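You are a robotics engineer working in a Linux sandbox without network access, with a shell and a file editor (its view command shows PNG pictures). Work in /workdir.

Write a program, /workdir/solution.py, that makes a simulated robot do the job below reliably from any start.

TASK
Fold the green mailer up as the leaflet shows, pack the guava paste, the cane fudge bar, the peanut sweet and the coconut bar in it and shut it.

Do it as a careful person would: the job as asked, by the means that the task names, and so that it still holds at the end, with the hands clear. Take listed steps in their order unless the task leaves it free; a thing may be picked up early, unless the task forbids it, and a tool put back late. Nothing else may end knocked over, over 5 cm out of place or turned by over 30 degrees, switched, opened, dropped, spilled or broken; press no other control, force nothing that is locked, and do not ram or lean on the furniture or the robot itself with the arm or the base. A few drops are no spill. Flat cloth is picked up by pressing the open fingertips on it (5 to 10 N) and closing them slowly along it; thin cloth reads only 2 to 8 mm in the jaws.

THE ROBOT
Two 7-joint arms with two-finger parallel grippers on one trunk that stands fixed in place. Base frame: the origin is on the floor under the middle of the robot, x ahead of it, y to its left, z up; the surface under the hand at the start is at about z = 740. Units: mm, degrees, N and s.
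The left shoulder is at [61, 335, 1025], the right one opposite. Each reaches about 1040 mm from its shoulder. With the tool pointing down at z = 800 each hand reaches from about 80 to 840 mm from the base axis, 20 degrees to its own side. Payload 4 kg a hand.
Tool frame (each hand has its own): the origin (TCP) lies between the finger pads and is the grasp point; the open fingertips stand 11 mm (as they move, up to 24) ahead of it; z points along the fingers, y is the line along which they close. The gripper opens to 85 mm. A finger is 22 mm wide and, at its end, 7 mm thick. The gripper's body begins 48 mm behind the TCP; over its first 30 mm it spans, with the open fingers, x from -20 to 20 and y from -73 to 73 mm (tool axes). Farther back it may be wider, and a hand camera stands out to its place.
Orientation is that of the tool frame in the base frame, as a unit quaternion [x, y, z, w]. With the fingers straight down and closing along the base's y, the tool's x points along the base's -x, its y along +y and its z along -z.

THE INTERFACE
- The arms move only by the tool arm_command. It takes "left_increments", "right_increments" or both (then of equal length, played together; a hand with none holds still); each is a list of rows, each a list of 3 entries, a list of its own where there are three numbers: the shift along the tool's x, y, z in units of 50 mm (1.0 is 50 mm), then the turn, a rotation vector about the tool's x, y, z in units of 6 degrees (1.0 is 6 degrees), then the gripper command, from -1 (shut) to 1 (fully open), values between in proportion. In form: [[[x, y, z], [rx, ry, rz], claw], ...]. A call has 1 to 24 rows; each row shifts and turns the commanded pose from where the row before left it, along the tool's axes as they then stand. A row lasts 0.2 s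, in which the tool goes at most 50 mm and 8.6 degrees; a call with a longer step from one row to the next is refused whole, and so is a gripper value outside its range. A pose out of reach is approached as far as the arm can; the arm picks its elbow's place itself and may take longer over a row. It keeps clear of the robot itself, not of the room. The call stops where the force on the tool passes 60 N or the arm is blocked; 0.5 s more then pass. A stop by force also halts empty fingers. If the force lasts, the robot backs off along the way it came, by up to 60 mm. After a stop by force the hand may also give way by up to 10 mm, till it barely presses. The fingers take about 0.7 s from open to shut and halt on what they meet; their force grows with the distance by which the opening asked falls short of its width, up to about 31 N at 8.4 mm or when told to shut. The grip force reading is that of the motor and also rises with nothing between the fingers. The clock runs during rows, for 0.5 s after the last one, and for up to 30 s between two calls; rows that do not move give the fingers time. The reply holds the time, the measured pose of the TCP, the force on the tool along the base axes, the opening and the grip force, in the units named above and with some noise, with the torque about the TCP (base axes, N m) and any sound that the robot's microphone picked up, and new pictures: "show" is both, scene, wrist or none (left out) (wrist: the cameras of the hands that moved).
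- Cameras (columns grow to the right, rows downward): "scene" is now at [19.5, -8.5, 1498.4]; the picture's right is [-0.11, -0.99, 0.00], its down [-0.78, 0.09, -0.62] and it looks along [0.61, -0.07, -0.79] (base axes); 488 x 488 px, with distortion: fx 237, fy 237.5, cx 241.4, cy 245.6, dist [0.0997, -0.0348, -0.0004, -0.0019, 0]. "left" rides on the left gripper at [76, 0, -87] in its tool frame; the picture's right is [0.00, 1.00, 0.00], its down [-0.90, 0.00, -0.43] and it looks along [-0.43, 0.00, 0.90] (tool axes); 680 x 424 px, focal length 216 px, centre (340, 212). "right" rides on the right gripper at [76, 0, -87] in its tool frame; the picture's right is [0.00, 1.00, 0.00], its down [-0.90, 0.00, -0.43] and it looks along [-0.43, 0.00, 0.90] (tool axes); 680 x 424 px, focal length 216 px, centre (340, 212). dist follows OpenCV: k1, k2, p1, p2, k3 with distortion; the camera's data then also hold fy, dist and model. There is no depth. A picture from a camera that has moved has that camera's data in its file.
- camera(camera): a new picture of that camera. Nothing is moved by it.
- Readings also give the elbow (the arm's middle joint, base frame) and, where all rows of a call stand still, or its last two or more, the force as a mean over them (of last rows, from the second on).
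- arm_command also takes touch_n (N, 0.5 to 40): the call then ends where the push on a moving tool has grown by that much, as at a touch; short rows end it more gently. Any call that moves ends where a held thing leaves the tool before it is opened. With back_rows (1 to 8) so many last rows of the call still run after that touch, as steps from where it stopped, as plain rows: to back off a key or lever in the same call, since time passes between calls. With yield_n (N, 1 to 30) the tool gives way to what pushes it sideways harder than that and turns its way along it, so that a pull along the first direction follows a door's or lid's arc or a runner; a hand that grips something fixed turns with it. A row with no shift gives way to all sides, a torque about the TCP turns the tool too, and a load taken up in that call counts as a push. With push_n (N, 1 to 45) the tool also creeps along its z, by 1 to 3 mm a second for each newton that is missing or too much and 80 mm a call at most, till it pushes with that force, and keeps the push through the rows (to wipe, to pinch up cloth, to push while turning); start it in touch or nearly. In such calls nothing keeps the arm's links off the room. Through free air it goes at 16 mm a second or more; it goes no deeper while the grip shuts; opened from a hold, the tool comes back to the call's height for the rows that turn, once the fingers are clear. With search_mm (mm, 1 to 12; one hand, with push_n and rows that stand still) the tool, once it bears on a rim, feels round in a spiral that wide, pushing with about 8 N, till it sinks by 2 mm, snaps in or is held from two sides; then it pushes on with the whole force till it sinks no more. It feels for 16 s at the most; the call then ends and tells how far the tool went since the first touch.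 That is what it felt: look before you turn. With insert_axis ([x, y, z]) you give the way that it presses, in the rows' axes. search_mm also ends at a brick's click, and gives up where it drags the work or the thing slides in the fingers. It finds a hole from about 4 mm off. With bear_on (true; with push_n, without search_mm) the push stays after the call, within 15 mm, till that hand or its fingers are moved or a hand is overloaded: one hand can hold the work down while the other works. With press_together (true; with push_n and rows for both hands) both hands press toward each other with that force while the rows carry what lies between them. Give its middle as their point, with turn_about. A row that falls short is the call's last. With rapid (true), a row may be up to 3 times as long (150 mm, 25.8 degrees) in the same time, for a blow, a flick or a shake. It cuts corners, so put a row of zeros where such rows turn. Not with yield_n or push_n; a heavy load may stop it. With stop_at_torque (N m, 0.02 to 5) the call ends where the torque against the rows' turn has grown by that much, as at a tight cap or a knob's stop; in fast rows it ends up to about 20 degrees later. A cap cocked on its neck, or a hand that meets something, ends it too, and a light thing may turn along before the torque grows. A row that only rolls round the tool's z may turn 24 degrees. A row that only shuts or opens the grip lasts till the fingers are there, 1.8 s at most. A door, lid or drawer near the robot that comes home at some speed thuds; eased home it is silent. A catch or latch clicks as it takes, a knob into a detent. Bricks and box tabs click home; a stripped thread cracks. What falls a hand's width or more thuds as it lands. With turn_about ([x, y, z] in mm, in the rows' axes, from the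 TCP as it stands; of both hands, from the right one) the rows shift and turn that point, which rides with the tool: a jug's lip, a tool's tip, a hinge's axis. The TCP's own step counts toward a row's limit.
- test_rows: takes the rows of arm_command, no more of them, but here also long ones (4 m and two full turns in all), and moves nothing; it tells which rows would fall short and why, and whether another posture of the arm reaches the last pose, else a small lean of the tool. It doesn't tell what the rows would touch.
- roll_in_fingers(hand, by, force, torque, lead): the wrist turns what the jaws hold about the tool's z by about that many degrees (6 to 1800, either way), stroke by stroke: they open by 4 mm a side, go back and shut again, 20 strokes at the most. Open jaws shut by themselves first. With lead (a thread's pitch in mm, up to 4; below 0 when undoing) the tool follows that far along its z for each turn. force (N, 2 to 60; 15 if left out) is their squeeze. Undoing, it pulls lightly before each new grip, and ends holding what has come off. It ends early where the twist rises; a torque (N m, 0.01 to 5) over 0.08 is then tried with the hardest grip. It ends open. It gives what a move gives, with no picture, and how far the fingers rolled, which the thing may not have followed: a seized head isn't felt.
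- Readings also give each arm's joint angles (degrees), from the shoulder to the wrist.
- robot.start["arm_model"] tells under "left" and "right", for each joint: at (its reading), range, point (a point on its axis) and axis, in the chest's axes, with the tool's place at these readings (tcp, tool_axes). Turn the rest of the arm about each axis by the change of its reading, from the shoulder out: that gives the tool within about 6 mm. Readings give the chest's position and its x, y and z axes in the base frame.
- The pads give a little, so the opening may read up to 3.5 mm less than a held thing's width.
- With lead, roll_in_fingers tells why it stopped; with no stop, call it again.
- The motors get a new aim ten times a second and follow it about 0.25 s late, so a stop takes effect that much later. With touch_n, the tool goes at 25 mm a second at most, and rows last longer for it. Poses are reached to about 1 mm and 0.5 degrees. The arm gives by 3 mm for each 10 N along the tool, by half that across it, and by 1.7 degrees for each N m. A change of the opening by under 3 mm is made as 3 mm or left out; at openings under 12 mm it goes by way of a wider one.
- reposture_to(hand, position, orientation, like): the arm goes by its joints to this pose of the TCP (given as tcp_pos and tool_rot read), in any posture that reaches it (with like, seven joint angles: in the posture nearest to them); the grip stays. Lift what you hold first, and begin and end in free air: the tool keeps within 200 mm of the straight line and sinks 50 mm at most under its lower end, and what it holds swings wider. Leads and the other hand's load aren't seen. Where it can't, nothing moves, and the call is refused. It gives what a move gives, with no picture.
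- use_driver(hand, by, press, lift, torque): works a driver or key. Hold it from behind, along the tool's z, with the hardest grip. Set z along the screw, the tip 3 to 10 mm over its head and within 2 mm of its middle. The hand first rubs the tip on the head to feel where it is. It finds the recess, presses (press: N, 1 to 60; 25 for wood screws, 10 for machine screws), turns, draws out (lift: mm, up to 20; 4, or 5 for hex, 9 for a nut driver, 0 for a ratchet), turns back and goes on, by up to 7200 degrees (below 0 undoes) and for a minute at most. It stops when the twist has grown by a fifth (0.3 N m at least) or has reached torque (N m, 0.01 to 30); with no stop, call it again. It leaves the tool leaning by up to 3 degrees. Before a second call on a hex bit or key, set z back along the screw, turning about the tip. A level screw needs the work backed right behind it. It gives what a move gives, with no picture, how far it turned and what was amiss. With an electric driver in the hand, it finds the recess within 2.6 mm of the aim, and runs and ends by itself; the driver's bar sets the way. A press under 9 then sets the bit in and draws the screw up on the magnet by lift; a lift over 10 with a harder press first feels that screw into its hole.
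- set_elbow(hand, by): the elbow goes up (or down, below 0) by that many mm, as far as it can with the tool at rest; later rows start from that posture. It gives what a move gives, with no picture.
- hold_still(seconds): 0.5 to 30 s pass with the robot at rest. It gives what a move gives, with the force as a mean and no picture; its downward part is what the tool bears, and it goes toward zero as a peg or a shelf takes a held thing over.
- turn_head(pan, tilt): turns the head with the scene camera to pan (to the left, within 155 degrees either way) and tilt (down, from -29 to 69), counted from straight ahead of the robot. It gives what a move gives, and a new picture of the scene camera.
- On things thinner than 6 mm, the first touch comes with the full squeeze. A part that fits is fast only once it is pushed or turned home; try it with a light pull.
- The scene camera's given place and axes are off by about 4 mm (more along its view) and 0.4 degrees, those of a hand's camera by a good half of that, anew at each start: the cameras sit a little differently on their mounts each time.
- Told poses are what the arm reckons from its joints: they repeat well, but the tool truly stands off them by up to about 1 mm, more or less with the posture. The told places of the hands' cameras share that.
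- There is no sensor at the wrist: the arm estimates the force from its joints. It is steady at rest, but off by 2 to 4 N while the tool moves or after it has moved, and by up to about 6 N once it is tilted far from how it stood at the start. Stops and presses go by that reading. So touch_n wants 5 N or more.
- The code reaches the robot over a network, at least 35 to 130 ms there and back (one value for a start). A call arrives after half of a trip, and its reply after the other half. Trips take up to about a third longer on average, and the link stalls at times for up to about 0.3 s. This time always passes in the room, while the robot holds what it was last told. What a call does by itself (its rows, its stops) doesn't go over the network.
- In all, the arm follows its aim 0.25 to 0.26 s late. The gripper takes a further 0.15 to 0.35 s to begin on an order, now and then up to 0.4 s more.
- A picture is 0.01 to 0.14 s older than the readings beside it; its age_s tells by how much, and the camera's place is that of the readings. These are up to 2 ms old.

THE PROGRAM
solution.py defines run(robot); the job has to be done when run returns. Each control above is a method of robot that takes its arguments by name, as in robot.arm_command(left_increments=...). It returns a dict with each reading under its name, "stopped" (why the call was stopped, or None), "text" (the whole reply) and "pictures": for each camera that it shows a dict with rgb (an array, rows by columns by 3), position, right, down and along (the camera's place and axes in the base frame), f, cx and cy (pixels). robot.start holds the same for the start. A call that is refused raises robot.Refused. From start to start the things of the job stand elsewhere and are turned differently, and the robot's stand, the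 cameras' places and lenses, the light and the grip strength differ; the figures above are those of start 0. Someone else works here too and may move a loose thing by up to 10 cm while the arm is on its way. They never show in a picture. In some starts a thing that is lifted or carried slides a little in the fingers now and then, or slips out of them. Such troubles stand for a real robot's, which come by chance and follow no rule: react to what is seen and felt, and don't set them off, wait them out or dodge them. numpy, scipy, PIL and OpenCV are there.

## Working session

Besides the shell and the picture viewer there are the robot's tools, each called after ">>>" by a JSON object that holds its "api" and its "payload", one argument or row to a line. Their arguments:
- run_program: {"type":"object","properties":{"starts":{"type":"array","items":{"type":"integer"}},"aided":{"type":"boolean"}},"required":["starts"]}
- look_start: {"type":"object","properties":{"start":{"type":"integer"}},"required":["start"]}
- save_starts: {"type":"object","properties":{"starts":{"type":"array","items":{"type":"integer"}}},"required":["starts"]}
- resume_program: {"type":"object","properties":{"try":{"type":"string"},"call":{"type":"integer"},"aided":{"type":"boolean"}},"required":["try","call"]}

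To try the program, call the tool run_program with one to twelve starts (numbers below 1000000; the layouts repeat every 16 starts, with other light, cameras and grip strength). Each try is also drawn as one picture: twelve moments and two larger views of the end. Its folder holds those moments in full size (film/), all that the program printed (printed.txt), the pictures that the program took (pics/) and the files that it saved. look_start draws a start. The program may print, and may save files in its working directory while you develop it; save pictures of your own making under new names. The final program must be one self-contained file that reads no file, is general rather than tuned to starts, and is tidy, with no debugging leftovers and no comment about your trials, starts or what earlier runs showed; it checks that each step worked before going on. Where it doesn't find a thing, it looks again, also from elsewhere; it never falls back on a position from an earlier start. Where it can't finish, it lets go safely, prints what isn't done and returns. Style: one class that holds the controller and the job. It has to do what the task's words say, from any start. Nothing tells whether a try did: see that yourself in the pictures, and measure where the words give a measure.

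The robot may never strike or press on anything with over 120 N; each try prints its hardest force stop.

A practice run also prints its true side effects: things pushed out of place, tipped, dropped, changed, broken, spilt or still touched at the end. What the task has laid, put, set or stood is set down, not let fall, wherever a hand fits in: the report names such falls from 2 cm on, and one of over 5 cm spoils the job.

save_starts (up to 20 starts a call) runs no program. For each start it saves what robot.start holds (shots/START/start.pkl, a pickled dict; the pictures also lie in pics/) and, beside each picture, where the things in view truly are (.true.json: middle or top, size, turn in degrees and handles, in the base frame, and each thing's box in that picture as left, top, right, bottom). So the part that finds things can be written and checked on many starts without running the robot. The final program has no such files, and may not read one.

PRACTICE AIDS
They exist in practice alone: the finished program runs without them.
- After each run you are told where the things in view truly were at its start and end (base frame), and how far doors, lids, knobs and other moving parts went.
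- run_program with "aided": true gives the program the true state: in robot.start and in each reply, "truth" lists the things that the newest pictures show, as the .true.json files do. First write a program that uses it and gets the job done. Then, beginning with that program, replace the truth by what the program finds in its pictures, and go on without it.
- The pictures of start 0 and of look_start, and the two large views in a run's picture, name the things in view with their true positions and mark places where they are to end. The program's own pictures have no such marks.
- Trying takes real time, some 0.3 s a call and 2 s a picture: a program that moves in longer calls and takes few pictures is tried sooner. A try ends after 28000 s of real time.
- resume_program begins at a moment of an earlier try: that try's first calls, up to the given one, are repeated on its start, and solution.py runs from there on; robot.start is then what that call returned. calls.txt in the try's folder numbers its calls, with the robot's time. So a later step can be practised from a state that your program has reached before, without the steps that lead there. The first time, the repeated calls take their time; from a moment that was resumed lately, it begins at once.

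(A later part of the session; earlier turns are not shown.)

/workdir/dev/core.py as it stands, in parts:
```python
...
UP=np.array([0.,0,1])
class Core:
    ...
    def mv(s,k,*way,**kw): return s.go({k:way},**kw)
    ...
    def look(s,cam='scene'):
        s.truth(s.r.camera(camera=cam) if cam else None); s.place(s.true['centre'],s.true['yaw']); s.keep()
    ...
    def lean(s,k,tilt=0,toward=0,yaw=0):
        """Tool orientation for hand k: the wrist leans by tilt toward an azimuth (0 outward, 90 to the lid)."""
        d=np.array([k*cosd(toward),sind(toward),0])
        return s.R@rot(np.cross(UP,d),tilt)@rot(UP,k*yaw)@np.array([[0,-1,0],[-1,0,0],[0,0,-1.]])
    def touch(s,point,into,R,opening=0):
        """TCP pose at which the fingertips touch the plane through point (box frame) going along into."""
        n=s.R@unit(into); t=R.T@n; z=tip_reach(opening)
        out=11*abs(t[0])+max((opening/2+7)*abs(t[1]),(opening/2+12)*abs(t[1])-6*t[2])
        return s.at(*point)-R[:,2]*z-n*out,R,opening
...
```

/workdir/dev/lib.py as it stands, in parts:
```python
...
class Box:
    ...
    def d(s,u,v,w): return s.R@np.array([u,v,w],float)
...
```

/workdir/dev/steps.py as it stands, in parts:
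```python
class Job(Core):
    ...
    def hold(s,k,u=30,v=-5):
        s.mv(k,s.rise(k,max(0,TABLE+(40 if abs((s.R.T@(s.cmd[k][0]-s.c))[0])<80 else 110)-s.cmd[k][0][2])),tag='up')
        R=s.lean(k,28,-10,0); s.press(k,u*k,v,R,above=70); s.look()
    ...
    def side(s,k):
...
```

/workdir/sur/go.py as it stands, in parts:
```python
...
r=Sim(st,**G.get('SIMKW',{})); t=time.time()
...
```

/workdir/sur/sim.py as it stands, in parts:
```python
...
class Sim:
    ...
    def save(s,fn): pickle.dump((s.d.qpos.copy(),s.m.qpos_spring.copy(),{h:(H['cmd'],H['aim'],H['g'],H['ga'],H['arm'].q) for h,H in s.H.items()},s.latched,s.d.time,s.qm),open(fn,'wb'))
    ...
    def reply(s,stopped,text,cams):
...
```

```bash
cd /workdir; cat dev/steps.py; for f in dev/r1.py dev/r2.py dev/r3.py sg.sh flt.sh mk.sh lg.sh; do echo "--- $f"; cat $f; done
```

```text
class Job(Core):
    def press(s,k,u,v,R,depth=18,above=30,**kw):
        s.mv(k,s.touch((u,v,above),-UP,R),s.touch((u,v,8),-UP,R),tag='to hold')
        s.mv(k,s.touch((u,v,2.5-depth),-UP,R),step=10,tag='hold',**kw)
    def rise(s,k,by): return (s.cmd[k][0]+UP*by,)
    def slide(s,c,yaw,u=125):
        R={k:s.lean(k,0,0,0) for k in HAND}
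        two=lambda w:{k:[(s.at(u*k,10,w+24.2),R[k],0)] for k in HAND}
        s.go(two(25),tag='over'); s.go(two(-6),step=12,tag='press')
        for i in range(4):
            d=np.r_[c,TABLE]-s.c; a=yaw-np.degrees(np.arctan2(s.R[1,0],s.R[0,0]))
            if np.linalg.norm(d)<4 and abs(a)<1.5: break
            Q=rot(UP,a*1.1); s.go({k:[(s.c+d*1.1+Q@(s.cmd[k][0]-s.c),)] for k in HAND},step=15,tag='slide',see='scene'); s.place(s.true['centre'],s.true['yaw'])
        s.go({k:[s.rise(k,50)] for k in HAND},tag='up')
    def back_wall(s):
        RL=s.lean(-1,20,-90); RR=s.lean(1,62,10,-80); R2=s.lean(1,50,30,-60); R3=s.lean(1,30,30,-30)
        s.go({-1:[s.touch((-15,-97,30),-UP,RL)],1:[s.touch((175,190,70),-UP,RR),s.touch((160,186,4),-UP,RR)]},tag='a')
        s.mv(-1,s.touch((-15,-97,-11),-UP,RL),step=8,tag='seesaw',see='both')
        s.mv(1,s.touch((108,176,4),-UP,RR),step=25,tag='under')
        RH=s.lean(-1,57,-90)
        s.mv(-1,s.touch((-15,-97,30),-UP,RL),step=15,tag='let down!')
        s.press(-1,-10,-12,RH,above=40); s.look(); s.snap('held',(0,3))
        def arc(a,u,r,R): n=np.array([0,-sind(a),cosd(a)]); return s.touch(np.array([u,54+r*cosd(a),1.25+r*sind(a)])-1.25*n,n,R)
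        s.mv(1,*[arc(a,105,128,RR) for a in(20,35,50)],step=15,tag='50',see='wrist')
        s.mv(1,arc(65,108,128,RR),arc(80,108,126,RR),arc(95,108,122,R2),step=20,tag='95',see='wrist'); s.snap('95')
        s.mv(1,arc(105,85,100,R2),arc(115,60,70,R3),arc(122,45,50,R3),arc(130,45,46,R3),arc(145,45,46,R3),step=15,tag='140',see='both'); s.snap('140',(90,3))
        s.wait(20)
        s.mv(1,arc(120,45,46,R3),arc(100,70,46,R2),arc(85,125,50,R2),arc(70,175,60,R2),step=20,tag='off',see='both')
    def front_wall(s):
        RH=s.lean(-1,40,-5,0); RR=s.lean(1,35,-90,0)
        s.go({-1:[s.rise(-1,25),s.touch((-40,-10,40),-UP,s.lean(-1,35,-30)),s.touch((-50,17,30),-UP,RH)],1:[s.touch((230,40,110),-UP,s.lean(1,30,0)),s.touch((150,-80,110),-UP,s.lean(1,10,-90)),s.touch((28,-135,40),-UP,RR)]},tag='a')
        s.press(-1,-50,17,RH); s.look()
        def arc(a,r=44): n=np.array([0,sind(a),cosd(a)]); return s.touch(np.array([28,-54-r*cosd(a),1.25+r*sind(a)])-1.25*n,n,RR)
        P=lambda v,w:(s.at(28,v,w)-RR@[-11,0,24.2],RR)
        s.mv(1,P(-122,0),P(-100,-28),step=20,tag='below'); s.mv(1,P(-92,-28),P(-92,14),*[arc(a) for a in range(45,136,15)],arc(147),step=12,tag='140',see='both'); s.snap('front',(0,3))
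        s.wait(20)
        s.mv(1,*[arc(a) for a in(120,100,80,60)],step=20,tag='off',see='both')
    def ear(s,k,e,wall=84,top=155):
        """Ear on side k at end e (-1 front, 1 back)."""
        up=np.array([0,e*cosd(wall),sind(wall)]); inn=np.array([0,-e*sind(wall),cosd(wall)]); out=np.array([k,0,0.])
        R=s.lean(k,50,0,-90) if e>0 else s.lean(k,20,0,0)
        def arc(a):
            d=out*cosd(a)+inn*sind(a); n=inn*cosd(a)-out*sind(a)
            r=np.interp(a,[0,90,150],[36,39,38]) ; h=np.interp(a,[0,60,100],[13 if e>0 else 6,24,22])
            return s.touch(np.array([89.5*k,54*e,1.25])+up*h+d*r-1.25*n,n,R)
        a0=arc(-20); s.mv(k,(a0[0]+s.R@[k*60*(e>0),0,70],*a0[1:]),(a0[0]+s.R@[k*40*(e>0),0,0],),a0,tag='to ear')
        s.mv(k,*[arc(a) for a in range(0,91,15)],step=15,tag='90',see='wrist')
        s.mv(k,*[arc(a) for a in range(105,top,15)],arc(top),step=15,tag='top',hold=3,see='both'); s.snap(f'ear {e}',(0,89),span=320)
        s.mv(k,*[arc(a) for a in range(top-25,64,-25)],arc(60),step=20,tag='off',see='both')
        s.mv(k,(s.cmd[k][0]+s.R@[k*45,0,10],),s.rise(k,60),tag='up')
    def hold(s,k,u=30,v=-5):
        s.mv(k,s.rise(k,max(0,TABLE+(40 if abs((s.R.T@(s.cmd[k][0]-s.c))[0])<80 else 110)-s.cmd[k][0][2])),tag='up')
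        R=s.lean(k,28,-10,0); s.press(k,u*k,v,R,above=70); s.look()
    def clear(s,k):
        s.mv(k,(s.cmd[k][0]-s.cmd[k][1][:,2]*110,),s.touch((200*k,-10,130),-UP,s.lean(k,15)),tag='clear')
    def side(s,k):
        R0=s.lean(k,40); R1=s.lean(k,25); R2=s.lean(k,0)
        P=lambda u,w:(s.at(u*k,-42,w)-R0[:,2]*24.2,R0,0)
        s.mv(k,P(245,70),P(235,10),P(205,-28),step=30,tag='below')
        def arc(a,v,R,w=0,r=102): n=np.array([-k*sind(a),0,cosd(a)]); return s.touch(np.array([k*(93+r*cosd(a)),v,1.25+r*sind(a)])-1.25*n,n,R,w)
        s.mv(k,P(200,-28),P(200,15),arc(20,-35,R0),arc(35,-25,R0),arc(50,-15,R0),arc(62,-8,R1),step=15,tag='62',see='wrist'); s.snap('side',(0,3))
        W=44
        s.mv(k,(None,None,W),hold=3,tag='open',see='wrist')
        s.mv(k,arc(80,-8,s.lean(k,12),W),arc(91,-8,s.lean(k,12),W),step=12,tag='91',see='wrist'); s.snap('side',(0,3))
        def over(a,r): n=np.array([-k*cosd(a),0,-sind(a)]); return s.touch(np.array([k*(93-r*sind(a)),-8,58.75+r*cosd(a)])-1.25*n,n,s.lean(k,np.interp(a,[0,60],[12,0])),W)
        s.mv(k,*[over(a,46) for a in (15,30,45)],step=12,tag='o45',see='wrist'); s.snap('side',(0,3))
        T=lambda h,w:(s.at(k*(96-w/2),-8,h+tip_reach(w)),R2,w)
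        s.mv(k,T(85,W),T(62,W),step=10,tag='flat',see='wrist'); s.snap('side',(0,3))
        s.mv(k,T(34,W),step=8,tag='down',see='wrist'); s.snap('side',(0,3))
        s.mv(k,T(26,34),T(18,24),T(12,15),step=5,tag='close',hold=2,see='wrist'); s.snap('side',(0,3))
        s.mv(k,(s.at(k*89.5,-8,12+24.2),R2,0),hold=4,tag='squeeze',see='both'); s.snap('side',(0,3))
        s.mv(k,(None,None,25),hold=3,tag='release',see='both')
        s.mv(k,s.rise(k,80),tag='up',see='both'); s.snap('side',(0,3))
--- dev/r1.py
def run(robot):
    j=Job(robot); j.look(None)
    j.slide((457,0),-90); j.back_wall(); j.front_wall()
    if j.sur: robot.save('walls.pkl')
--- dev/r2.py
def setup(r): r.load('walls.pkl')
def run(robot):
    j=Job(robot); j.cmd={k:robot.H[HAND[k]]['cmd'] for k in HAND}; j.grip={1:0,-1:0}; j.look(None)
    j.mv(1,j.rise(1,70),tag='up'); j.hold(-1); j.mv(1,j.touch((220,0,110),-UP,j.lean(1,30,0,-45)),tag='round')
    j.ear(1,1); j.ear(1,-1); j.clear(-1); j.hold(1); j.ear(-1,1); j.ear(-1,-1)
    robot.save('ears.pkl')
--- dev/r3.py
def setup(r): r.load('ears.pkl')
def run(robot):
    j=Job(robot); j.cmd={k:robot.H[HAND[k]]['cmd'] for k in HAND}; j.grip={1:0,-1:0}; j.look(None)
    j.clear(1); j.slide((431,0),-90,165); j.hold(-1); j.side(1)
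    robot.save('side1.pkl')
--- sg.sh
#!/bin/bash
st=$1; shift
python3 /workdir/sur/go.py $st "$@"; cat /workdir/tmp/s_start$st/log.txt | grep -v '^ *>> *$' | cut -c1-260
--- flt.sh
#!/bin/bash
# drop routine lines
sed -E 's/ (R|L) e=-?0,-?0,-?0 F=-?0,-?0,-?0//g; s/base\/[lr].pad [0-9.]+;? ?//; s/left /L/g; s/right /R/g; s/ wall//g' | grep -vE '^\[[^]]*\] [0-9.]+$|contacts: *$'
--- mk.sh
#!/bin/bash
cat "$@" > /workdir/solution.py
--- lg.sh
#!/bin/bash
[ $# = 0 ] && set -- $(ls /workdir/runs | tail -1)
for f in "$@"; do echo == $f; cut -c1-230 /workdir/runs/$f/log.txt; done
```

```bash
cd /workdir; cat sur/sim.py; cat sur/go.py
```

```text
"""Local stand-in for the robot: floating compliant hands, a creased blank, sweets."""
import numpy as np, mujoco, pickle, json, cv2, copy, os
from scipy.spatial.transform import Rotation as Rot
from scipy.spatial import ConvexHull
from kin import Arm, segdist, rotvec, rod
TH=2.5
def f(v,k=1e-3): return ' '.join(f'{x*k:.6f}' for x in np.ravel(v))
def mir(P,su=1,sv=1): return [(u*su,v*sv) for u,v in P]
def rect(a,b,c,d): return [(a,c),(b,c),(b,d),(a,d)]
EAR=[(89.5,57),(134,57),(139,60),(139,93),(115,107),(89.5,108.5)]
WING=[(82,114),(96,118),(110,129),(122,142),(131,160),(131,193),(82,210)]
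TUCK=[(-77.5,217),(77.5,217),(77.5,251),(72.2,263.7),(59.5,269),(-59.5,269),(-72.2,263.7),(-77.5,251)]
PARTS={'base':(None,None,None,rect(-93,93,-54,54),0),
 'front wall':('base',(0,-54),(-1,0),rect(-89.5,89.5,-110,-54),180),
 'back wall':('base',(0,54),(1,0),rect(-89.5,89.5,54,112),180),
 'lid':('back wall',(0,112),(1,0),rect(-83,83,112,217),166),
 'tuck flap':('lid',(0,217),(1,0),TUCK,155)}
for n,su in(('right',1),('left',-1)):
    ax=(0,-su)
    PARTS[n+' front ear']=('front wall',(89.5*su,0),ax,mir(EAR,su,-1),52)
    PARTS[n+' back ear']=('back wall',(89.5*su,0),ax,mir(EAR,su,1),52)
    PARTS[n+' outer wall']=('base',(93*su,0),ax,mir(rect(93,150.5,-54,54),su),108)
    PARTS[n+' wall top']=(n+' outer wall',(150.5*su,0),ax,mir(rect(150.5,157.5,-51,51),su),102)
    PARTS[n+' inner wall']=(n+' wall top',(157.5*su,0),ax,mir([(157.5,-51),(212,-48),(212,48),(157.5,51)],su),102)
    PARTS[n+' lid wing']=('lid',(82*su,0),ax,mir(WING,su),96)
SWEETS={'guava paste':((66,40,20),'.75 .15 .15'),'cane fudge bar':((64,38,20),'.5 .3 .15'),'peanut sweet':((58,38,18),'.9 .75 .1'),'coconut bar':((68,34,18),'.95 .95 .95')}
class Refused(Exception): pass
class Sim:
    Refused=Refused
    def __init__(s,start=10,pose=None,My=.25,ey=14.3,muT=.45,muC=.4,sweets=None,edge=None,law=None):
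        s.st=pickle.load(open(f'/workdir/shots/{start%16}/start.pkl','rb'))
        T={t['name']:t for t in json.load(open(f'/workdir/shots/{start%16}/pics/000_scene.true.json'))['things']}
        for c in('left','right'):
            for t in json.load(open(f'/workdir/shots/{start%16}/pics/000_{c}.true.json'))['things']: T.setdefault(t['name'],t)
        pose=pose or (*T['green mailer']['centre'][:2],T['green mailer']['yaw'])
        s.edge=edge or (462 if start%16 in(11,14) else 407); s.ey=np.radians(ey); s.law=law
        s.meshes=[]; X=[]
        def mesh(V): s.meshes.append(f'<mesh name="m{len(s.meshes)}" vertex="{f(V)}"/>'); return f'm{len(s.meshes)-1}'
        def prism(P,x0,x1): return mesh([(x,y,z) for x in(x0,x1) for y,z in P])
        def part(n):
            par,h,ax,P,L=PARTS[n]; P=np.array(P,float); area=ConvexHull(P).volume
            if len(P)==4 and 'inner' not in n and 'ear' not in n:
                g=f'type="box" pos="{f([*P.mean(0),0])}" size="{f([*np.ptp(P,axis=0)/2,TH/2])}"'
            else: g=f'type="mesh" mesh="{mesh([(u,v,w) for u,v in P for w in(-TH/2,TH/2)])}"'
            o=f'<geom name="{n}" {g} mass="{area*.5e-6}" friction="{muC}" rgba=".25 .55 .35 1" contype="1" conaffinity="7"/>'
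            if par:
                k=My*L/180/s.ey
                o+=f'<joint name="{n}" pos="{f([*h,0])}" axis="{ax[0]} {ax[1]} 0" stiffness="{k}" damping="{k*.02}" armature="2e-5" frictionloss="{k*.003}" range="-60 {95 if "top" in n or "inner" in n else 178}"/>'
            else: o+='<freejoint name="base"/>'
            for c in PARTS:
                if PARTS[c][0]==n: o+=f'<body name="{c}">{part(c)}</body>'
            return o
        X.append(f'<body name="base" pos="{f([pose[0],pose[1],740+TH/2])}" euler="0 0 {pose[2]}">{part("base")}</body>')
        for i,(n,(sz,col)) in enumerate(SWEETS.items()):
            t=T.get(n,{'centre':[600,[350,420,-400,-470][i]],'yaw':0}); c=(sweets or {}).get(n,(*t['centre'][:2],t['yaw']))
            X.append(f'<body name="{n}" pos="{f([c[0],c[1],740+sz[2]/2])}" euler="0 0 {c[2]}"><freejoint name="{n}"/><geom name="{n}" type="box" size="{f(sz,.5e-3)}" mass=".05" friction=".5" rgba="{col} 1" contype="1" conaffinity="7"/></body>')
        EQ=[];TE=[];AC=[]
        for h,ct,ca in(('left',2,5),('right',4,3)):
            G=lambda n,g,col='.15 .15 .15',mu=.5,m=.01: f'<geom name="{h[0]}.{n}" {g} rgba="{col} 1" contype="{ct}" conaffinity="{ca}" friction="{mu}" priority="1" mass="{m}"/>'
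            box=lambda a,b,c,d,e,g_: f'type="box" pos="{f([(a+b)/2,(c+d)/2,(e+g_)/2])}" size="{f([(b-a)/2,(d-c)/2,(g_-e)/2])}"'
            o=G('palm','type="mesh" mesh="%s"'%mesh([(x*a,y*b,z) for x,y,z in((15,14,-60),(19.5,30,-70),(30,40,-90),(37.5,22,-103),(20,42,-103)) for a in(1,-1) for b in(1,-1)]))
            o+=G('body','type="cylinder" pos="0 0 -.1225" size=".039 .0195"')+G('wrist','type="cylinder" pos="0 0 -.245" size=".046 .103"','.8 .8 .8')
            o+=G('plug',box(-55,-30,-14,14,-118,-85))+G('cam',box(65,92,-14,14,-112,-84))+G('vis',box(35,80,-46,46,-175,-140),'.7 .7 .7')
            for k,yaw in(('a',0),('b',180)):
                n=h[0]+k; lim='solimplimit="0.95 0.99 0.001" solreflimit="0.005 1"'
                o+=f'''<body pos="0 0 -.1384" euler="0 0 {yaw}" gravcomp="1">
 <body name="{n}d" pos="0 .0306011 .054904" gravcomp="1"><joint name="{n}d" axis="1 0 0" range="0 45.84" armature=".005" damping=".1" {lim}/>{G(k+'driver','type="mesh" mesh="%s"'%prism([(-6,-6),(-6,6),(37,2),(37,-10)],-10,10))}
  <body name="{n}c" pos="0 .0315 -.0041" gravcomp="1"><joint name="{n}c" axis="1 0 0" range="-90 0" armature=".001" {lim}/>{G(k+'coupler','type="mesh" mesh="%s"'%prism([(-5,-5),(5,-5),(11,50),(1,52)],-13.5,13.5))}</body></body>
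 <body name="{n}s" pos="0 .0132 .0609" gravcomp="1"><joint name="{n}s" axis="1 0 0" range="-17 45.84" armature=".001" stiffness=".05" springref="150" damping=".00125"/>{G(k+'link','type="mesh" mesh="%s"'%prism([(-6,0),(0,-6),(43,44),(37,50),(31,46)],-19.5,19.5))}
  <body name="{n}f" pos="0 .055 .0375" gravcomp="1"><joint name="{n}f" axis="1 0 0" pos="0 -.018 .0065" range="-50 50" armature=".001" {lim}/>{G(k+'follower','type="mesh" mesh="%s"'%prism([(5,-3),(4,5),(-11,12),(-23,12),(-23,2),(0,-5)],-13.5,13.5))}
   {G(k+'back',box(-11,11,-18.5,-13.5,10,45))}{G(k+'pad',box(-11,11,-25.5,-18.5,13.5,51),'.45 .45 .45',.9)}</body></body></body>'''
                EQ.append(f'<connect anchor="0 0 0" body1="{n}f" body2="{n}c" solimp="0.95 0.99 0.001" solref="0.005 1"/>')
            n=h[0]; EQ.append(f'<joint joint1="{n}ad" joint2="{n}bd" solimp="0.95 0.99 0.001" solref="0.005 1"/>')
            TE.append(f'<fixed name="{h}"><joint joint="{n}ad" coef=".5"/><joint joint="{n}bd" coef=".5"/></fixed>')
            AC.append(f'<position name="{h}" tendon="{h}" kp="45" kv="1.5" forcerange="-3.4 3.4"/>')
            q=s.st[h+'_tool_rot']
            X.append(f'<body name="{h}" pos="{f(s.st[h+"_tcp_pos"])}" quat="{q[3]} {q[0]} {q[1]} {q[2]}" gravcomp="1"><joint name="{h}" type="free"/><inertial pos="0 0 0" mass="2" diaginertia=".03 .03 .03"/>{o}</body>')
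        xml=f'''<mujoco><option timestep=".001" cone="elliptic" impratio="10" integrator="implicitfast"><flag multiccd="enable"/></option>
<default><geom solref=".004 1" solimp=".95 .99 .001"/></default><asset>{''.join(s.meshes)}</asset><worldbody>
<geom name="table" type="box" pos="{f([s.edge+400,-300,720])}" size=".4 .85 .02" friction="{muT}" priority="1" rgba=".6 .4 .27 1" contype="1" conaffinity="7"/>
<geom name="floor" type="plane" size="3 3 .1" contype="1" conaffinity="7"/>
{''.join(X)}</worldbody><equality>{''.join(EQ)}</equality><tendon>{''.join(TE)}</tendon><actuator>{''.join(AC)}</actuator></mujoco>'''
        s.m=m=mujoco.MjModel.from_xml_string(xml); s.d=d=mujoco.MjData(m)
        s.hinges=[n for n in PARTS if n!='base']; s.ha=np.array([m.joint(n).qposadr[0] for n in s.hinges])
        s.H={}; s.hj=np.array([m.joint(n).id for n in s.hinges]); s.k0=m.jnt_stiffness[s.hj].copy(); s.qm=np.zeros(len(s.hj)); s.keep=.7; s.close={}
        for h in('left','right'):
            j=m.joint(h); da=j.dofadr[0]; m.dof_damping[da:da+3]=130; m.dof_damping[da+3:da+6]=2.
            R=Rot.from_quat(s.st[h+'_tool_rot']).as_matrix(); p=np.array(s.st[h+'_tcp_pos'],float)
            s.H[h]=dict(b=m.body(h).id,qa=j.qposadr[0],da=da,cmd=(p,R),aim=(p.copy(),R.copy()),g=85.,ga=0.,arm=Arm(s.st,h),F=np.zeros(3),M=np.zeros(3))
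        s.head=list(s.st['head pan, tilt']); s.latched={}; s.touch={}; s.warn=[]; s.faces=None; s.film=[]; s.filmdt=None; s.tf=0
        mujoco.mj_forward(m,d); s.run(.05); s.start=s.reply(None,'',[]); s.start['arm_model']=s.st['arm_model']
    def save(s,fn): pickle.dump((s.d.qpos.copy(),s.m.qpos_spring.copy(),{h:(H['cmd'],H['aim'],H['g'],H['ga'],H['arm'].q) for h,H in s.H.items()},s.latched,s.d.time,s.qm),open(fn,'wb'))
    def load(s,fn):
        q,sp,Hs,s.latched,s.d.time,s.qm=pickle.load(open(fn,'rb')); s.d.qpos[:]=q; s.m.qpos_spring[:]=sp; s.d.qvel[:]=0; s.tf=s.d.time
        for h,v in Hs.items(): H=s.H[h]; H['cmd'],H['aim'],H['g'],H['ga'],H['arm'].q=v
        mujoco.mj_forward(s.m,s.d); s.run(.05); s.start=s.reply(None,'',[]); s.start['arm_model']=s.st['arm_model']
    def set(s,**a):
        for n,v in a.items():
            i=s.ha[s.hinges.index(n.replace('_',' '))]; s.d.qpos[i]=s.m.qpos_spring[i]=np.radians(v)
        mujoco.mj_forward(s.m,s.d)
    def pose(s,h):
        b=s.H[h]['b']; return s.d.xpos[b]*1000,s.d.xmat[b].reshape(3,3).copy()
    def run(s,T,goal=None):
        m,d=s.m,s.d; n=max(1,int(round(T/.004))); seg={}
        for h,H in s.H.items():
            p0,R0=H['aim']; p1,R1=(goal or {}).get(h,H['aim']); rv=rotvec(R0.T@R1); a=np.linalg.norm(rv)
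            seg[h]=(p0,(p1-p0)/n,R0,rod(rv/a,a/n) if a>1e-9 else np.eye(3),rv/T)
            H['aim']=(p1,R1)
        Rk={h:v[2] for h,v in seg.items()}
        for i in range(n):
            for k,(h,H) in enumerate(s.H.items()):
                p0,dp,_,dR,w=seg[h]; Rk[h]=Rk[h]@dR; b=H['b']; R=d.xmat[b].reshape(3,3)
                e=p0+dp*(i+1)-d.xpos[b]*1000; F=e*(2.6,2.6,1.7); M=rotvec(Rk[h]@R.T)*34
                H['F']=-F; H['M']=-M; d.xfrc_applied[b,:3]=F+130*dp/4; d.xfrc_applied[b,3:]=M+2*(R@w)
                ga=np.radians(40.06)-np.arcsin((H['g']/2-5.5)/57.5) if H['g']>.3 else .9
                H['ga']+=np.clip(ga-H['ga'],-.0046,.0046); d.ctrl[k]=H['ga']
            q=d.qpos[s.ha]; r=m.qpos_spring[s.ha]
            s.qm=np.maximum(s.qm,q); sb=np.maximum(s.ey,.5*s.qm)
            r=np.maximum(r,np.minimum(q-s.ey,np.where(q>0,.5*q,9))); r=r+np.maximum(0,np.minimum(q-s.ey,s.keep*(q-.297))-r)*.004/8*(q>0); r=np.minimum(r,q+sb)
            m.qpos_spring[s.ha]=r; m.jnt_stiffness[s.hj]=s.k0*s.ey/sb*np.interp(s.qm,[.5,1.],[1,.8])
            for side in s.latched:
                for x in(' outer wall',' wall top',' inner wall'): m.qpos_spring[s.ha[s.hinges.index(side+x)]]=np.pi/2
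            mujoco.mj_step(m,d,4)
            if i%10==0: s.contacts()
        if s.filmdt and d.time>=s.tf: s.tf=d.time+s.filmdt; s.snap()
    def contacts(s):
        m,d=s.m,s.d; c6=np.zeros(6); now={}
        for i in range(d.ncon):
            c=d.contact[i]; a,b=m.geom(c.geom1).name,m.geom(c.geom2).name
            if (a in PARTS or a in SWEETS) and b=='table' or (b in PARTS or b in SWEETS) and a=='table': continue
            mujoco.mj_contactForce(m,d,i,c6); k=tuple(sorted(x[:2]+x[3:] if x[1]=='.' and x[2] in'ab' and x[2:] not in('body',) else x for x in(a,b))); now[k]=now.get(k,0)+c6[0]
        for k,v in now.items(): s.touch[k]=max(s.touch.get(k,0),v)
        B=d.body('base')
        for side,su in(('left',-1),('right',1)):
            I=d.body(side+' inner wall'); t=B.xmat.reshape(3,3).T@(I.xpos+I.xmat.reshape(3,3)@np.array([.212*su,0,0])-B.xpos)*1000
            if side not in s.latched and t[2]<6 and 84.5<t[0]*su<90: s.latched[side]=1; s.warn.append('click '+side)
    def angles(s): return {n:float(np.degrees(s.d.qpos[a])) for n,a in zip(s.hinges,s.ha)}
    def truth(s):
        o=[]
        for n in['base',*SWEETS]:
            b=s.d.body(n); R=b.xmat.reshape(3,3)
            o.append(dict(name='green mailer' if n=='base' else n,centre=np.round(b.xpos*1000,1).tolist(),yaw=round(float(np.degrees(np.arctan2(R[1,0],R[0,0]))),1),tilt=round(float(np.degrees(np.arccos(min(1,R[2,2])))),1)))
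        return o+[dict(name='green mailer '+n,now=round(a,1)) for n,a in s.angles().items()]
    def cam(s,c):
        if c=='scene':
            pan,tilt=np.radians(s.head); al=np.array([np.cos(pan)*np.cos(tilt),np.sin(pan)*np.cos(tilt),-np.sin(tilt)]); r=np.array([np.sin(pan),-np.cos(pan),0])
            return dict(position=np.array([19.5,-8.5,1498.4]),right=r,down=np.cross(al,r),along=al,f=237.,cx=244.,cy=244.,size=(488,488))
        p,R=s.pose(c); a=np.radians(25.5)
        return dict(position=p+R@[76,0,-87],right=R[:,1],down=R@[-np.cos(a),0,-np.sin(a)],along=R@[-np.sin(a),0,np.cos(a)],f=216.,cx=340.,cy=212.,size=(680,424))
    def reply(s,stopped,text,cams):
        o=dict(stopped=stopped,time_s=round(s.d.time,1),text=text,truth=s.truth(),pictures={})
        for h,H in s.H.items():
            p,R=s.pose(h); w=np.linalg.norm(s.d.geom(h[0]+'.apad').xpos-s.d.geom(h[0]+'.bpad').xpos)*1000-7
            o.update({h+'_tcp_pos':np.round(p,1).tolist(),h+'_tool_rot':Rot.from_matrix(R).as_quat().tolist(),h+'_force':np.round(H['F'],1).tolist(),h+'_wrist_torque':np.round(H['M'],2).tolist(),h+'_gripper_width':round(max(0.,float(w)),1),h+'_gripper_force':round(float(s.d.actuator(h).force[0])/.11,1),h+'_joint angles':np.round(np.degrees(H['arm'].q),1).tolist(),h+'_elbow':np.round(H['arm'].fk(H['arm'].q)[2][3]).tolist()})
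        for c in cams:
            C=s.cam(c); C['rgb']=s.render(C,edges=False) if s.images else None; o['pictures'][c]=C
        big=[f'{a}/{b} {v:.1f}' for (a,b),v in s.touch.items() if v>.3]
        if big: o['text']+='\ncontacts: '+'; '.join(big)
        if s.warn: o['text']+='\nWARN '+'; '.join(dict.fromkeys(s.warn))
        if s.close: o['text']+='\nnear: '+'; '.join(f'{k} {v:.0f}' for k,v in s.close.items())
        s.touch={}; s.warn=[]; s.close={}
        return o
    images=False
    def camera(s,camera): return s.reply(None,'',[camera])
    def hold_still(s,seconds): s.run(seconds); return s.reply(None,'',[])
    def turn_head(s,pan,tilt): s.head=[pan,tilt]; return s.reply(None,'',['scene'])
    def arm_command(s,left_increments=None,right_increments=None,show=None,touch_n=None,**kw):
        rows={h:v for h,v in(('left',left_increments),('right',right_increments)) if v}; stop=None; F0={h:s.H[h]['F'].copy() for h in rows}; worst={}; near=1e9; gap=(20,'')
        for i in range(len(next(iter(rows.values())))):
            old={h:s.H[h]['cmd'] for h in rows}
            for h,v in rows.items():
                H=s.H[h]; p,R=H['cmd']; a,b,g=v[i]
                if np.linalg.norm(a)>1.0001 or np.linalg.norm(b)*6>(24.01 if abs(b[0])+abs(b[1])<1e-9 else 8.601) or abs(g)>1: raise Refused('row too long')
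                H['cmd']=(p+R@np.array(a)*50,R@Rot.from_rotvec(np.radians(np.array(b)*6)).as_matrix()); H['g']=(g+1)*42.5
                A=H['arm']; A.q,ep,er=A.ik(*H['cmd'])
                if ep>1 or er>.5: worst[h]=f'{h} UNREACHED {ep:.0f}mm {er:.0f}deg'
                for k in np.nonzero(np.minimum(A.q-A.lim[:,0],A.lim[:,1]-A.q)<.03)[0]: s.warn.append(f'{h} j{k+1} limit')
                for a_,b_,r_ in A.caps():
                    for P in(a_,b_):
                        if P[0]>s.edge-r_ and P[2]<745+r_: s.warn.append(f'{h} arm near table')
            near=min(near,*[segdist(a,b,c,e)-r1-r2 for a,b,r1 in s.H['left']['arm'].caps() for c,e,r2 in s.H['right']['arm'].caps()])
            L=max(np.linalg.norm(s.H[h]['cmd'][0]-old[h][0]) for h in rows); T=max(.2,L/25) if touch_n else .2; n=int(round(T/.04))
            for k in range(1,n+1):
                s.run(.04,{h:(old[h][0]+(s.H[h]['cmd'][0]-old[h][0])*k/n,old[h][1]@Rot.from_rotvec(rotvec(old[h][1].T@s.H[h]['cmd'][1])*k/n).as_matrix()) for h in rows})
                for h in rows:
                    dp=s.H[h]['cmd'][0]-old[h][0]
                    if np.linalg.norm(s.H[h]['F'])>60: stop='force'
                    if touch_n and dp.any() and -(s.H[h]['F']-F0[h])@dp/np.linalg.norm(dp)>touch_n: stop='touch'
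                if stop: break
            gap=min(gap,s.handgap()); s.clear()
            if stop:
                for h in rows: s.H[h]['cmd']=s.pose(h); s.H[h]['aim']=s.pose(h)
                break
        s.run(.3); s.warn+=list(worst.values())
        if near<25: s.warn.append(f'arms {near:.0f}mm apart')
        if gap[0]<12: s.warn.append(f'hands {gap[0]:.0f}mm apart {gap[1]}')
        return s.reply(stop,'',{'both':['scene',*rows],'scene':['scene'],'wrist':list(rows)}.get(show,[]))
    def clear(s):
        m=s.m
        if not hasattr(s,'cg'): s.cg=([i for i in range(m.ngeom) if m.geom(i).name[1:2]=='.' and m.geom(i).name[3:] not in('pad','back')],[i for i in range(m.ngeom) if m.geom(i).name in(*PARTS,*SWEETS,'table')])
        X=s.d.geom_xpos; rb=m.geom_rbound; A,B=map(np.array,s.cg)
        for i,j in zip(*np.nonzero(np.linalg.norm(X[A][:,None]-X[B],axis=2)-rb[A][:,None]-rb[B]<.006)):
            g=mujoco.mj_geomDistance(m,s.d,A[i],B[j],.006,None)*1000
            if g<5.9: k=m.geom(A[i]).name+'/'+m.geom(B[j]).name; s.close[k]=min(g,s.close.get(k,9))
    def handgap(s):
        if not hasattr(s,'hg'): s.hg=[[i for i in range(s.m.ngeom) if s.m.geom(i).name.startswith(x)] for x in('l.','r.')]
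        best=(20,''); X=s.d.geom_xpos; rb=s.m.geom_rbound
        for i in s.hg[0]:
            for j in s.hg[1]:
                if np.linalg.norm(X[i]-X[j])-rb[i]-rb[j]<.02:
                    best=min(best,(mujoco.mj_geomDistance(s.m,s.d,i,j,.02,None)*1000,s.m.geom(i).name+'/'+s.m.geom(j).name))
        return best
    def geomfaces(s):
        m=s.m; out=[]
        for i in range(m.ngeom):
            t=m.geom_type[i]; z=m.geom_size[i]
            if t==0: continue
            if t==6: V=np.array([(a,b,c) for a in(-1,1) for b in(-1,1) for c in(-1,1)])*z
            elif t==5: V=np.array([(np.cos(a)*z[0],np.sin(a)*z[0],c*z[1]) for a in np.arange(12)*np.pi/6 for c in(-1,1)])
            else: k=m.geom_dataid[i]; V=m.mesh_vert[m.mesh_vertadr[k]:m.mesh_vertadr[k]+m.mesh_vertnum[k]].astype(float)
            E=ConvexHull(V*1000).equations; E=E[np.unique(np.round(E,3),axis=0,return_index=True)[1]]; out.append((i,V*1000,E))
        return out
    def render(s,C,edges=True,skip=()):
        if s.faces is None: s.faces=s.geomfaces()
        W,Hh=C['size']; Z=np.full((Hh,W),1e9,np.float32); I=np.full((Hh,W,3),95,np.float32); ID=np.zeros((Hh,W),np.int32); A=np.array([C['right'],C['down'],C['along']])
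        for i,V,E in s.faces:
            if s.m.geom(i).name in skip: continue
            R=A@s.d.geom_xmat[i].reshape(3,3); t=A@(s.d.geom_xpos[i]*1000-C['position']); P=V@R.T+t
            if P[:,2].max()<1: continue
            if P[:,2].min()<1: x0,x1,y0,y1=0,W,0,Hh
            else:
                u=C['cx']+C['f']*P[:,0]/P[:,2]; v=C['cy']+C['f']*P[:,1]/P[:,2]; x0,x1,y0,y1=int(max(0,u.min()-1)),int(min(W,u.max()+2)),int(max(0,v.min()-1)),int(min(Hh,v.max()+2))
                if x0>=x1 or y0>=y1: continue
            N=(E[:,:3]@R.T).astype(np.float32); c=(E[:,3]-N@t).astype(np.float32)
            if (c<=0).all(): continue
            xs=((np.arange(x0,x1)+.5-C['cx'])/C['f']).astype(np.float32); ys=((np.arange(y0,y1)+.5-C['cy'])/C['f']).astype(np.float32)
            den=N[:,0,None,None]*xs[None,None]+N[:,1,None,None]*ys[None,:,None]+N[:,2,None,None]; den[den==0]=1e-9; T=-c[:,None,None]/den
            Tin=np.where(den<0,T,-1e9); k=Tin.argmax(0); tin=Tin.max(0); tout=np.where(den>0,T,1e9).min(0)
            hit=(tin<tout)&(tin>1)&(tin<Z[y0:y1,x0:x1]); Z[y0:y1,x0:x1][hit]=tin[hit]; ID[y0:y1,x0:x1][hit]=i*100+k[hit]+1
            col=s.m.geom_rgba[i,:3]*255+(np.array([25,25,70]) if edges and s.m.geom(i).name[:2]=='l.' else np.array([70,25,25]) if edges and s.m.geom(i).name[:2]=='r.' else 0)
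            I[y0:y1,x0:x1][hit]=((.75+.4*(N@A@np.array([-.35,.25,.9])))[:,None]*col)[k[hit]]
        if edges: I[1:,1:][(ID[1:,1:]!=ID[:-1,1:])|(ID[1:,1:]!=ID[1:,:-1])]*=.45
        return np.clip(I,0,255).astype(np.uint8)
    def view(s,az,el,at=None,span=420,size=(400,330)):
        at=s.d.body('base').xpos*1000+[0,0,70] if at is None else np.array(at,float); a,e=np.radians([az,el])
        al=np.array([np.cos(a)*np.cos(e),np.sin(a)*np.cos(e),-np.sin(e)]); r=np.array([np.sin(a),-np.cos(a),0])
        return s.render(dict(position=at-al*3000,right=r,down=np.cross(al,r),along=al,f=3000*size[0]/span,cx=size[0]/2,cy=size[1]/2,size=size))
    views=[(40,25)]
    def snap(s,tag='',views=None,**k):
        for v in views or s.views:
            im=s.view(*v,**k) if not isinstance(v,str) else cv2.resize(s.render(s.cam(v)),(400,330 if v=='scene' else 250))
            im=np.ascontiguousarray(np.pad(im,((0,330-im.shape[0]),(0,0),(0,0)))); cv2.putText(im,f'{s.d.time:.1f} {tag}',(3,14),0,.5,(255,255,0),1); s.film.append(im)
    def sheet(s,fn,cols=4):
        F=s.film+[s.film[0]*0]*(-len(s.film)%cols); cv2.imwrite(fn,np.vstack([np.hstack(F[i:i+cols]) for i in range(0,len(F),cols)])[...,::-1])
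# go.py start file.py...  : run an experiment on the stand-in
import sys,os,time; sys.path.insert(0,'/workdir/sur')
from sim import *
st=int(sys.argv[1]); d=f'/workdir/tmp/s_start{st}'; os.makedirs(d,exist_ok=True)
src=''.join(open(x).read() for x in sys.argv[2:]); os.chdir(d); open('log.txt','w').close()
G={}; exec(compile(src,'prog','exec'),G)
r=Sim(st,**G.get('SIMKW',{})); t=time.time()
if 'setup' in G: G['setup'](r)
try: G['run'](r)
finally:
    if r.film: r.sheet('/workdir/tmp/f.png',G.get('COLS',4))
    print('real',round(time.time()-t))
```

View /workdir/start0/pics/000_scene.png

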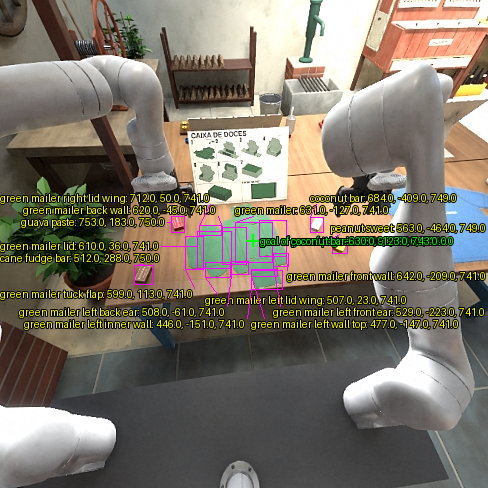

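```bash
cd /workdir; cat > dev/r3.py <<'EOF'
import os
EA=float(os.environ.get('EA',65))
SIMKW=dict(pose=(431,0,-90))
def setup(r):
    r.set(front_wall=85,back_wall=83,right_front_ear=EA,right_back_ear=EA,left_front_ear=EA,left_back_ear=EA)
    for i,n in enumerate(r.hinges): r.qm[i]=1.9*r.d.qpos[r.ha[i]]
    r.run(.3); r.start=r.reply(None,'',[])
def run(robot):
    j=Job(robot); j.look(None)
    j.mv(1,j.touch((230,-10,130),-UP,j.lean(1,15))); j.hold(-1); j.side(1)
    robot.save('side1.pkl')
EOF
EA=60 ./sg.sh 10 dev/core.py dev/steps.py dev/r3.py | ./flt.sh | head -70
```

```text
real 4
      = [431.0, 0.0, 741.2] -90.0 fro=85 bac=82 Rfroear=60 Rbacear=60 Lfroear=60 Lbacear=60
[up] 1.9 w=84.8
    >> near: l.acoupler/Lfront ear 2
[hold] 4.9 L e=-2,0,15 F=-5,1,25
    >> contacts: l.coupler/Lfront ear 1.0
    >> near: l.adriver/Lfront ear 4; l.acoupler/Lfront ear -0
      = [431.0, -0.2, 741.2] -90.0 tilt 0.1 fro=88 bac=82 Rfroear=60 Rbacear=60 Lfroear=48 Lbacear=60
[below] 7.0 R e=1,-0,4 F=4,-0,8
    >> contacts: l.coupler/Lfront ear 0.7; r.link/table 27.2; r.back/Rinner 1.1
    >> near: l.adriver/Lfront ear 4; l.acoupler/Lfront ear -0; r.bcoupler/table 5; r.blink/table 0; r.bfollower/table 5
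[62] 9.5 R e=1,-0,-0 F=1,-0,-0
    >> contacts: r.link/table 22.1; l.coupler/Lfront ear 0.7; r.back/Rinner 2.1; Rfront ear/Router 0.7; Rback ear/Router 0.7
    >> near: l.adriver/Lfront ear 3; l.acoupler/Lfront ear -0; r.bcoupler/table 5; r.blink/table 0; r.bfollower/table 5
      = [431.0, -0.5, 741.1] -89.8 tilt 0.1 fro=74 bac=72 Rfroear=76 Rbacear=75 Rout=56 Rtop=7 Rinn=6 Lfroear=56 Lbacear=60
[open] 10.6 R e=0,-0,-0 F=1,-0,-0 w=42.9
    >> contacts: Rfront ear/Router 0.7; Rback ear/Router 0.6; r.back/Rinner 1.6
    >> near: l.adriver/Lfront ear 4; l.acoupler/Lfront ear -0
      = [431.0, -0.5, 741.1] -89.8 tilt 0.1 fro=74 bac=73 Rfroear=81 Rbacear=80 Rout=67 Rtop=7 Rinn=6 Lfroear=56 Lbacear=60
[91] 11.7 R e=0,-0,0 F=1,-0,0 w=42.9
    >> contacts: Rfront ear/Router 0.7; Rback ear/Router 0.7; r.back/Rinner 1.5
    >> near: l.adriver/Lfront ear 4; l.acoupler/Lfront ear -0
      = [431.0, -0.5, 741.1] -89.8 tilt 0.1 fro=74 bac=75 Rfroear=87 Rbacear=87 Rout=84 Rtop=7 Rinn=6 Lfroear=56 Lbacear=60
[o45] 13.2 R e=0,-0,0 F=1,-0,1 w=43.3
    >> contacts: Rfront ear/Router 0.7; l.coupler/Lfront ear 0.4; Rback ear/Router 1.0; r.back/Rinner 1.2; r.pad/Rinner 4.9; Rfront ear/Rwall top 1.5; Rback ear/Rwall to
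    >> near: l.adriver/Lfront ear 0; l.acoupler/Lfront ear -0
      = [430.9, -0.4, 741.1] -89.8 tilt 0.1 fro=75 bac=76 Rfroear=86 Rbacear=86 Rout=80 Rtop=14 Rinn=5 Lfroear=55 Lbacear=60
[flat] 14.7 R e=1,-0,3 F=2,-0,4 w=43.7
    >> contacts: Rfront ear/Router 0.7; l.coupler/Lfront ear 0.4; Rback ear/Router 0.7; r.pad/Rinner 2.6; r.pad/Rwall top 7.2
    >> near: l.adriver/Lfront ear 4; l.acoupler/Lfront ear -0; r.blink/Rinner 6
      = [430.9, -0.3, 741.1] -89.8 tilt 0.1 fro=76 bac=77 Rfroear=88 Rbacear=88 Rout=88 Rtop=10 Lfroear=55 Lbacear=60
[down] 15.8 R e=1,-0,3 F=4,-0,5 w=53.7
    >> contacts: Rfront ear/Router 0.6; l.coupler/Lfront ear 0.4; Rback ear/Router 0.8; r.pad/Rwall top 8.2; r.pad/Rinner 2.2; Rfront ear/Rwall top 0.9; Rback ear/Rwall top 0
    >> near: l.adriver/Lfront ear 4; l.acoupler/Lfront ear -0; r.palm/Rinner -0
      = [430.9, -0.2, 741.1] -89.8 tilt 0.1 fro=76 bac=77 Rfroear=90 Rbacear=90 Rout=91 Rtop=11 Lfroear=54 Lbacear=60
[close] 17.7 R e=1,-0,23 F=3,-0,38 w=31.8
    >> contacts: Rfront ear/Router 2.5; Rfront ear/Rwall top 0.9; l.coupler/Lfront ear 0.4; Rback ear/Router 3.1; Rback ear/Rwall top 0.7; r.pad/Rwall top 7.3; r.palm/Rinner 
    >> near: l.adriver/Lfront ear 4; l.acoupler/Lfront ear -0; r.palm/Rinner -1
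      = [430.9, 0.1, 741.0] -89.8 tilt 0.2 fro=76 bac=78 Rfroear=88 Rbacear=88 Rout=88 Rtop=9 Rinn=-5 Lfroear=54 Lbacear=60
[squeeze] 19.0 R e=0,-0,23 F=0,-0,39 w=23.7
    >> contacts: Rfront ear/Router 29.1; l.coupler/Lfront ear 0.4; Rback ear/Router 3.6; r.pad/Rwall top 26.1; r.palm/Rinner 45.2; r.pad/Rinner 50.9; Rfront ear/Rwall top 3.4
    >> near: l.adriver/Lfront ear 4; l.acoupler/Lfront ear -0; r.palm/Rinner -1; r.alink/Rinner 0; r.afollower/Rinner 3
      = [430.9, 0.1, 741.0] -89.8 tilt 0.2 fro=77 bac=78 Rfroear=90 Rbacear=90 Rout=91 Rtop=13 Rinn=-18 Lfroear=53 Lbacear=60
[release] 20.1 R e=2,-0,22 F=6,-0,37 w=40.4
    >> contacts: Rfront ear/Router 20.5; Rfront ear/Rwall top 3.0; r.pad/Rfront ear 17.4; l.coupler/Lfront ear 0.5; Rback ear/Router 2.1; r.pad/Rwall top 10.5; r.palm/Rinner 45.0;
    >> near: l.adriver/Lfront ear 4; l.acoupler/Lfront ear -0; r.palm/Rinner -1
      = [430.9, 0.3, 741.0] -89.8 tilt 0.2 fro=77 bac=78 Rfroear=86 Rbacear=86 Rout=81 Rtop=18 Rinn=-2 Lfroear=53 Lbacear=60
[up] 20.8 R e=0,-0,1 F=1,-0,1 w=24.0
    >> contacts: Rfront ear/Router 0.8; l.coupler/Lfront ear 0.4; Rback ear/Router 0.8; r.palm/Rinner 27.1; r.pad/Rinner 6.8
    >> near: l.adriver/Lfront ear 4; l.acoupler/Lfront ear -0
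      = [430.9, 0.3, 741.1] -89.8 tilt 0.1 fro=77 bac=78 Rfroear=86 Rbacear=86 Rout=80 Rtop=12 Lfroear=53 Lbacear=60
```

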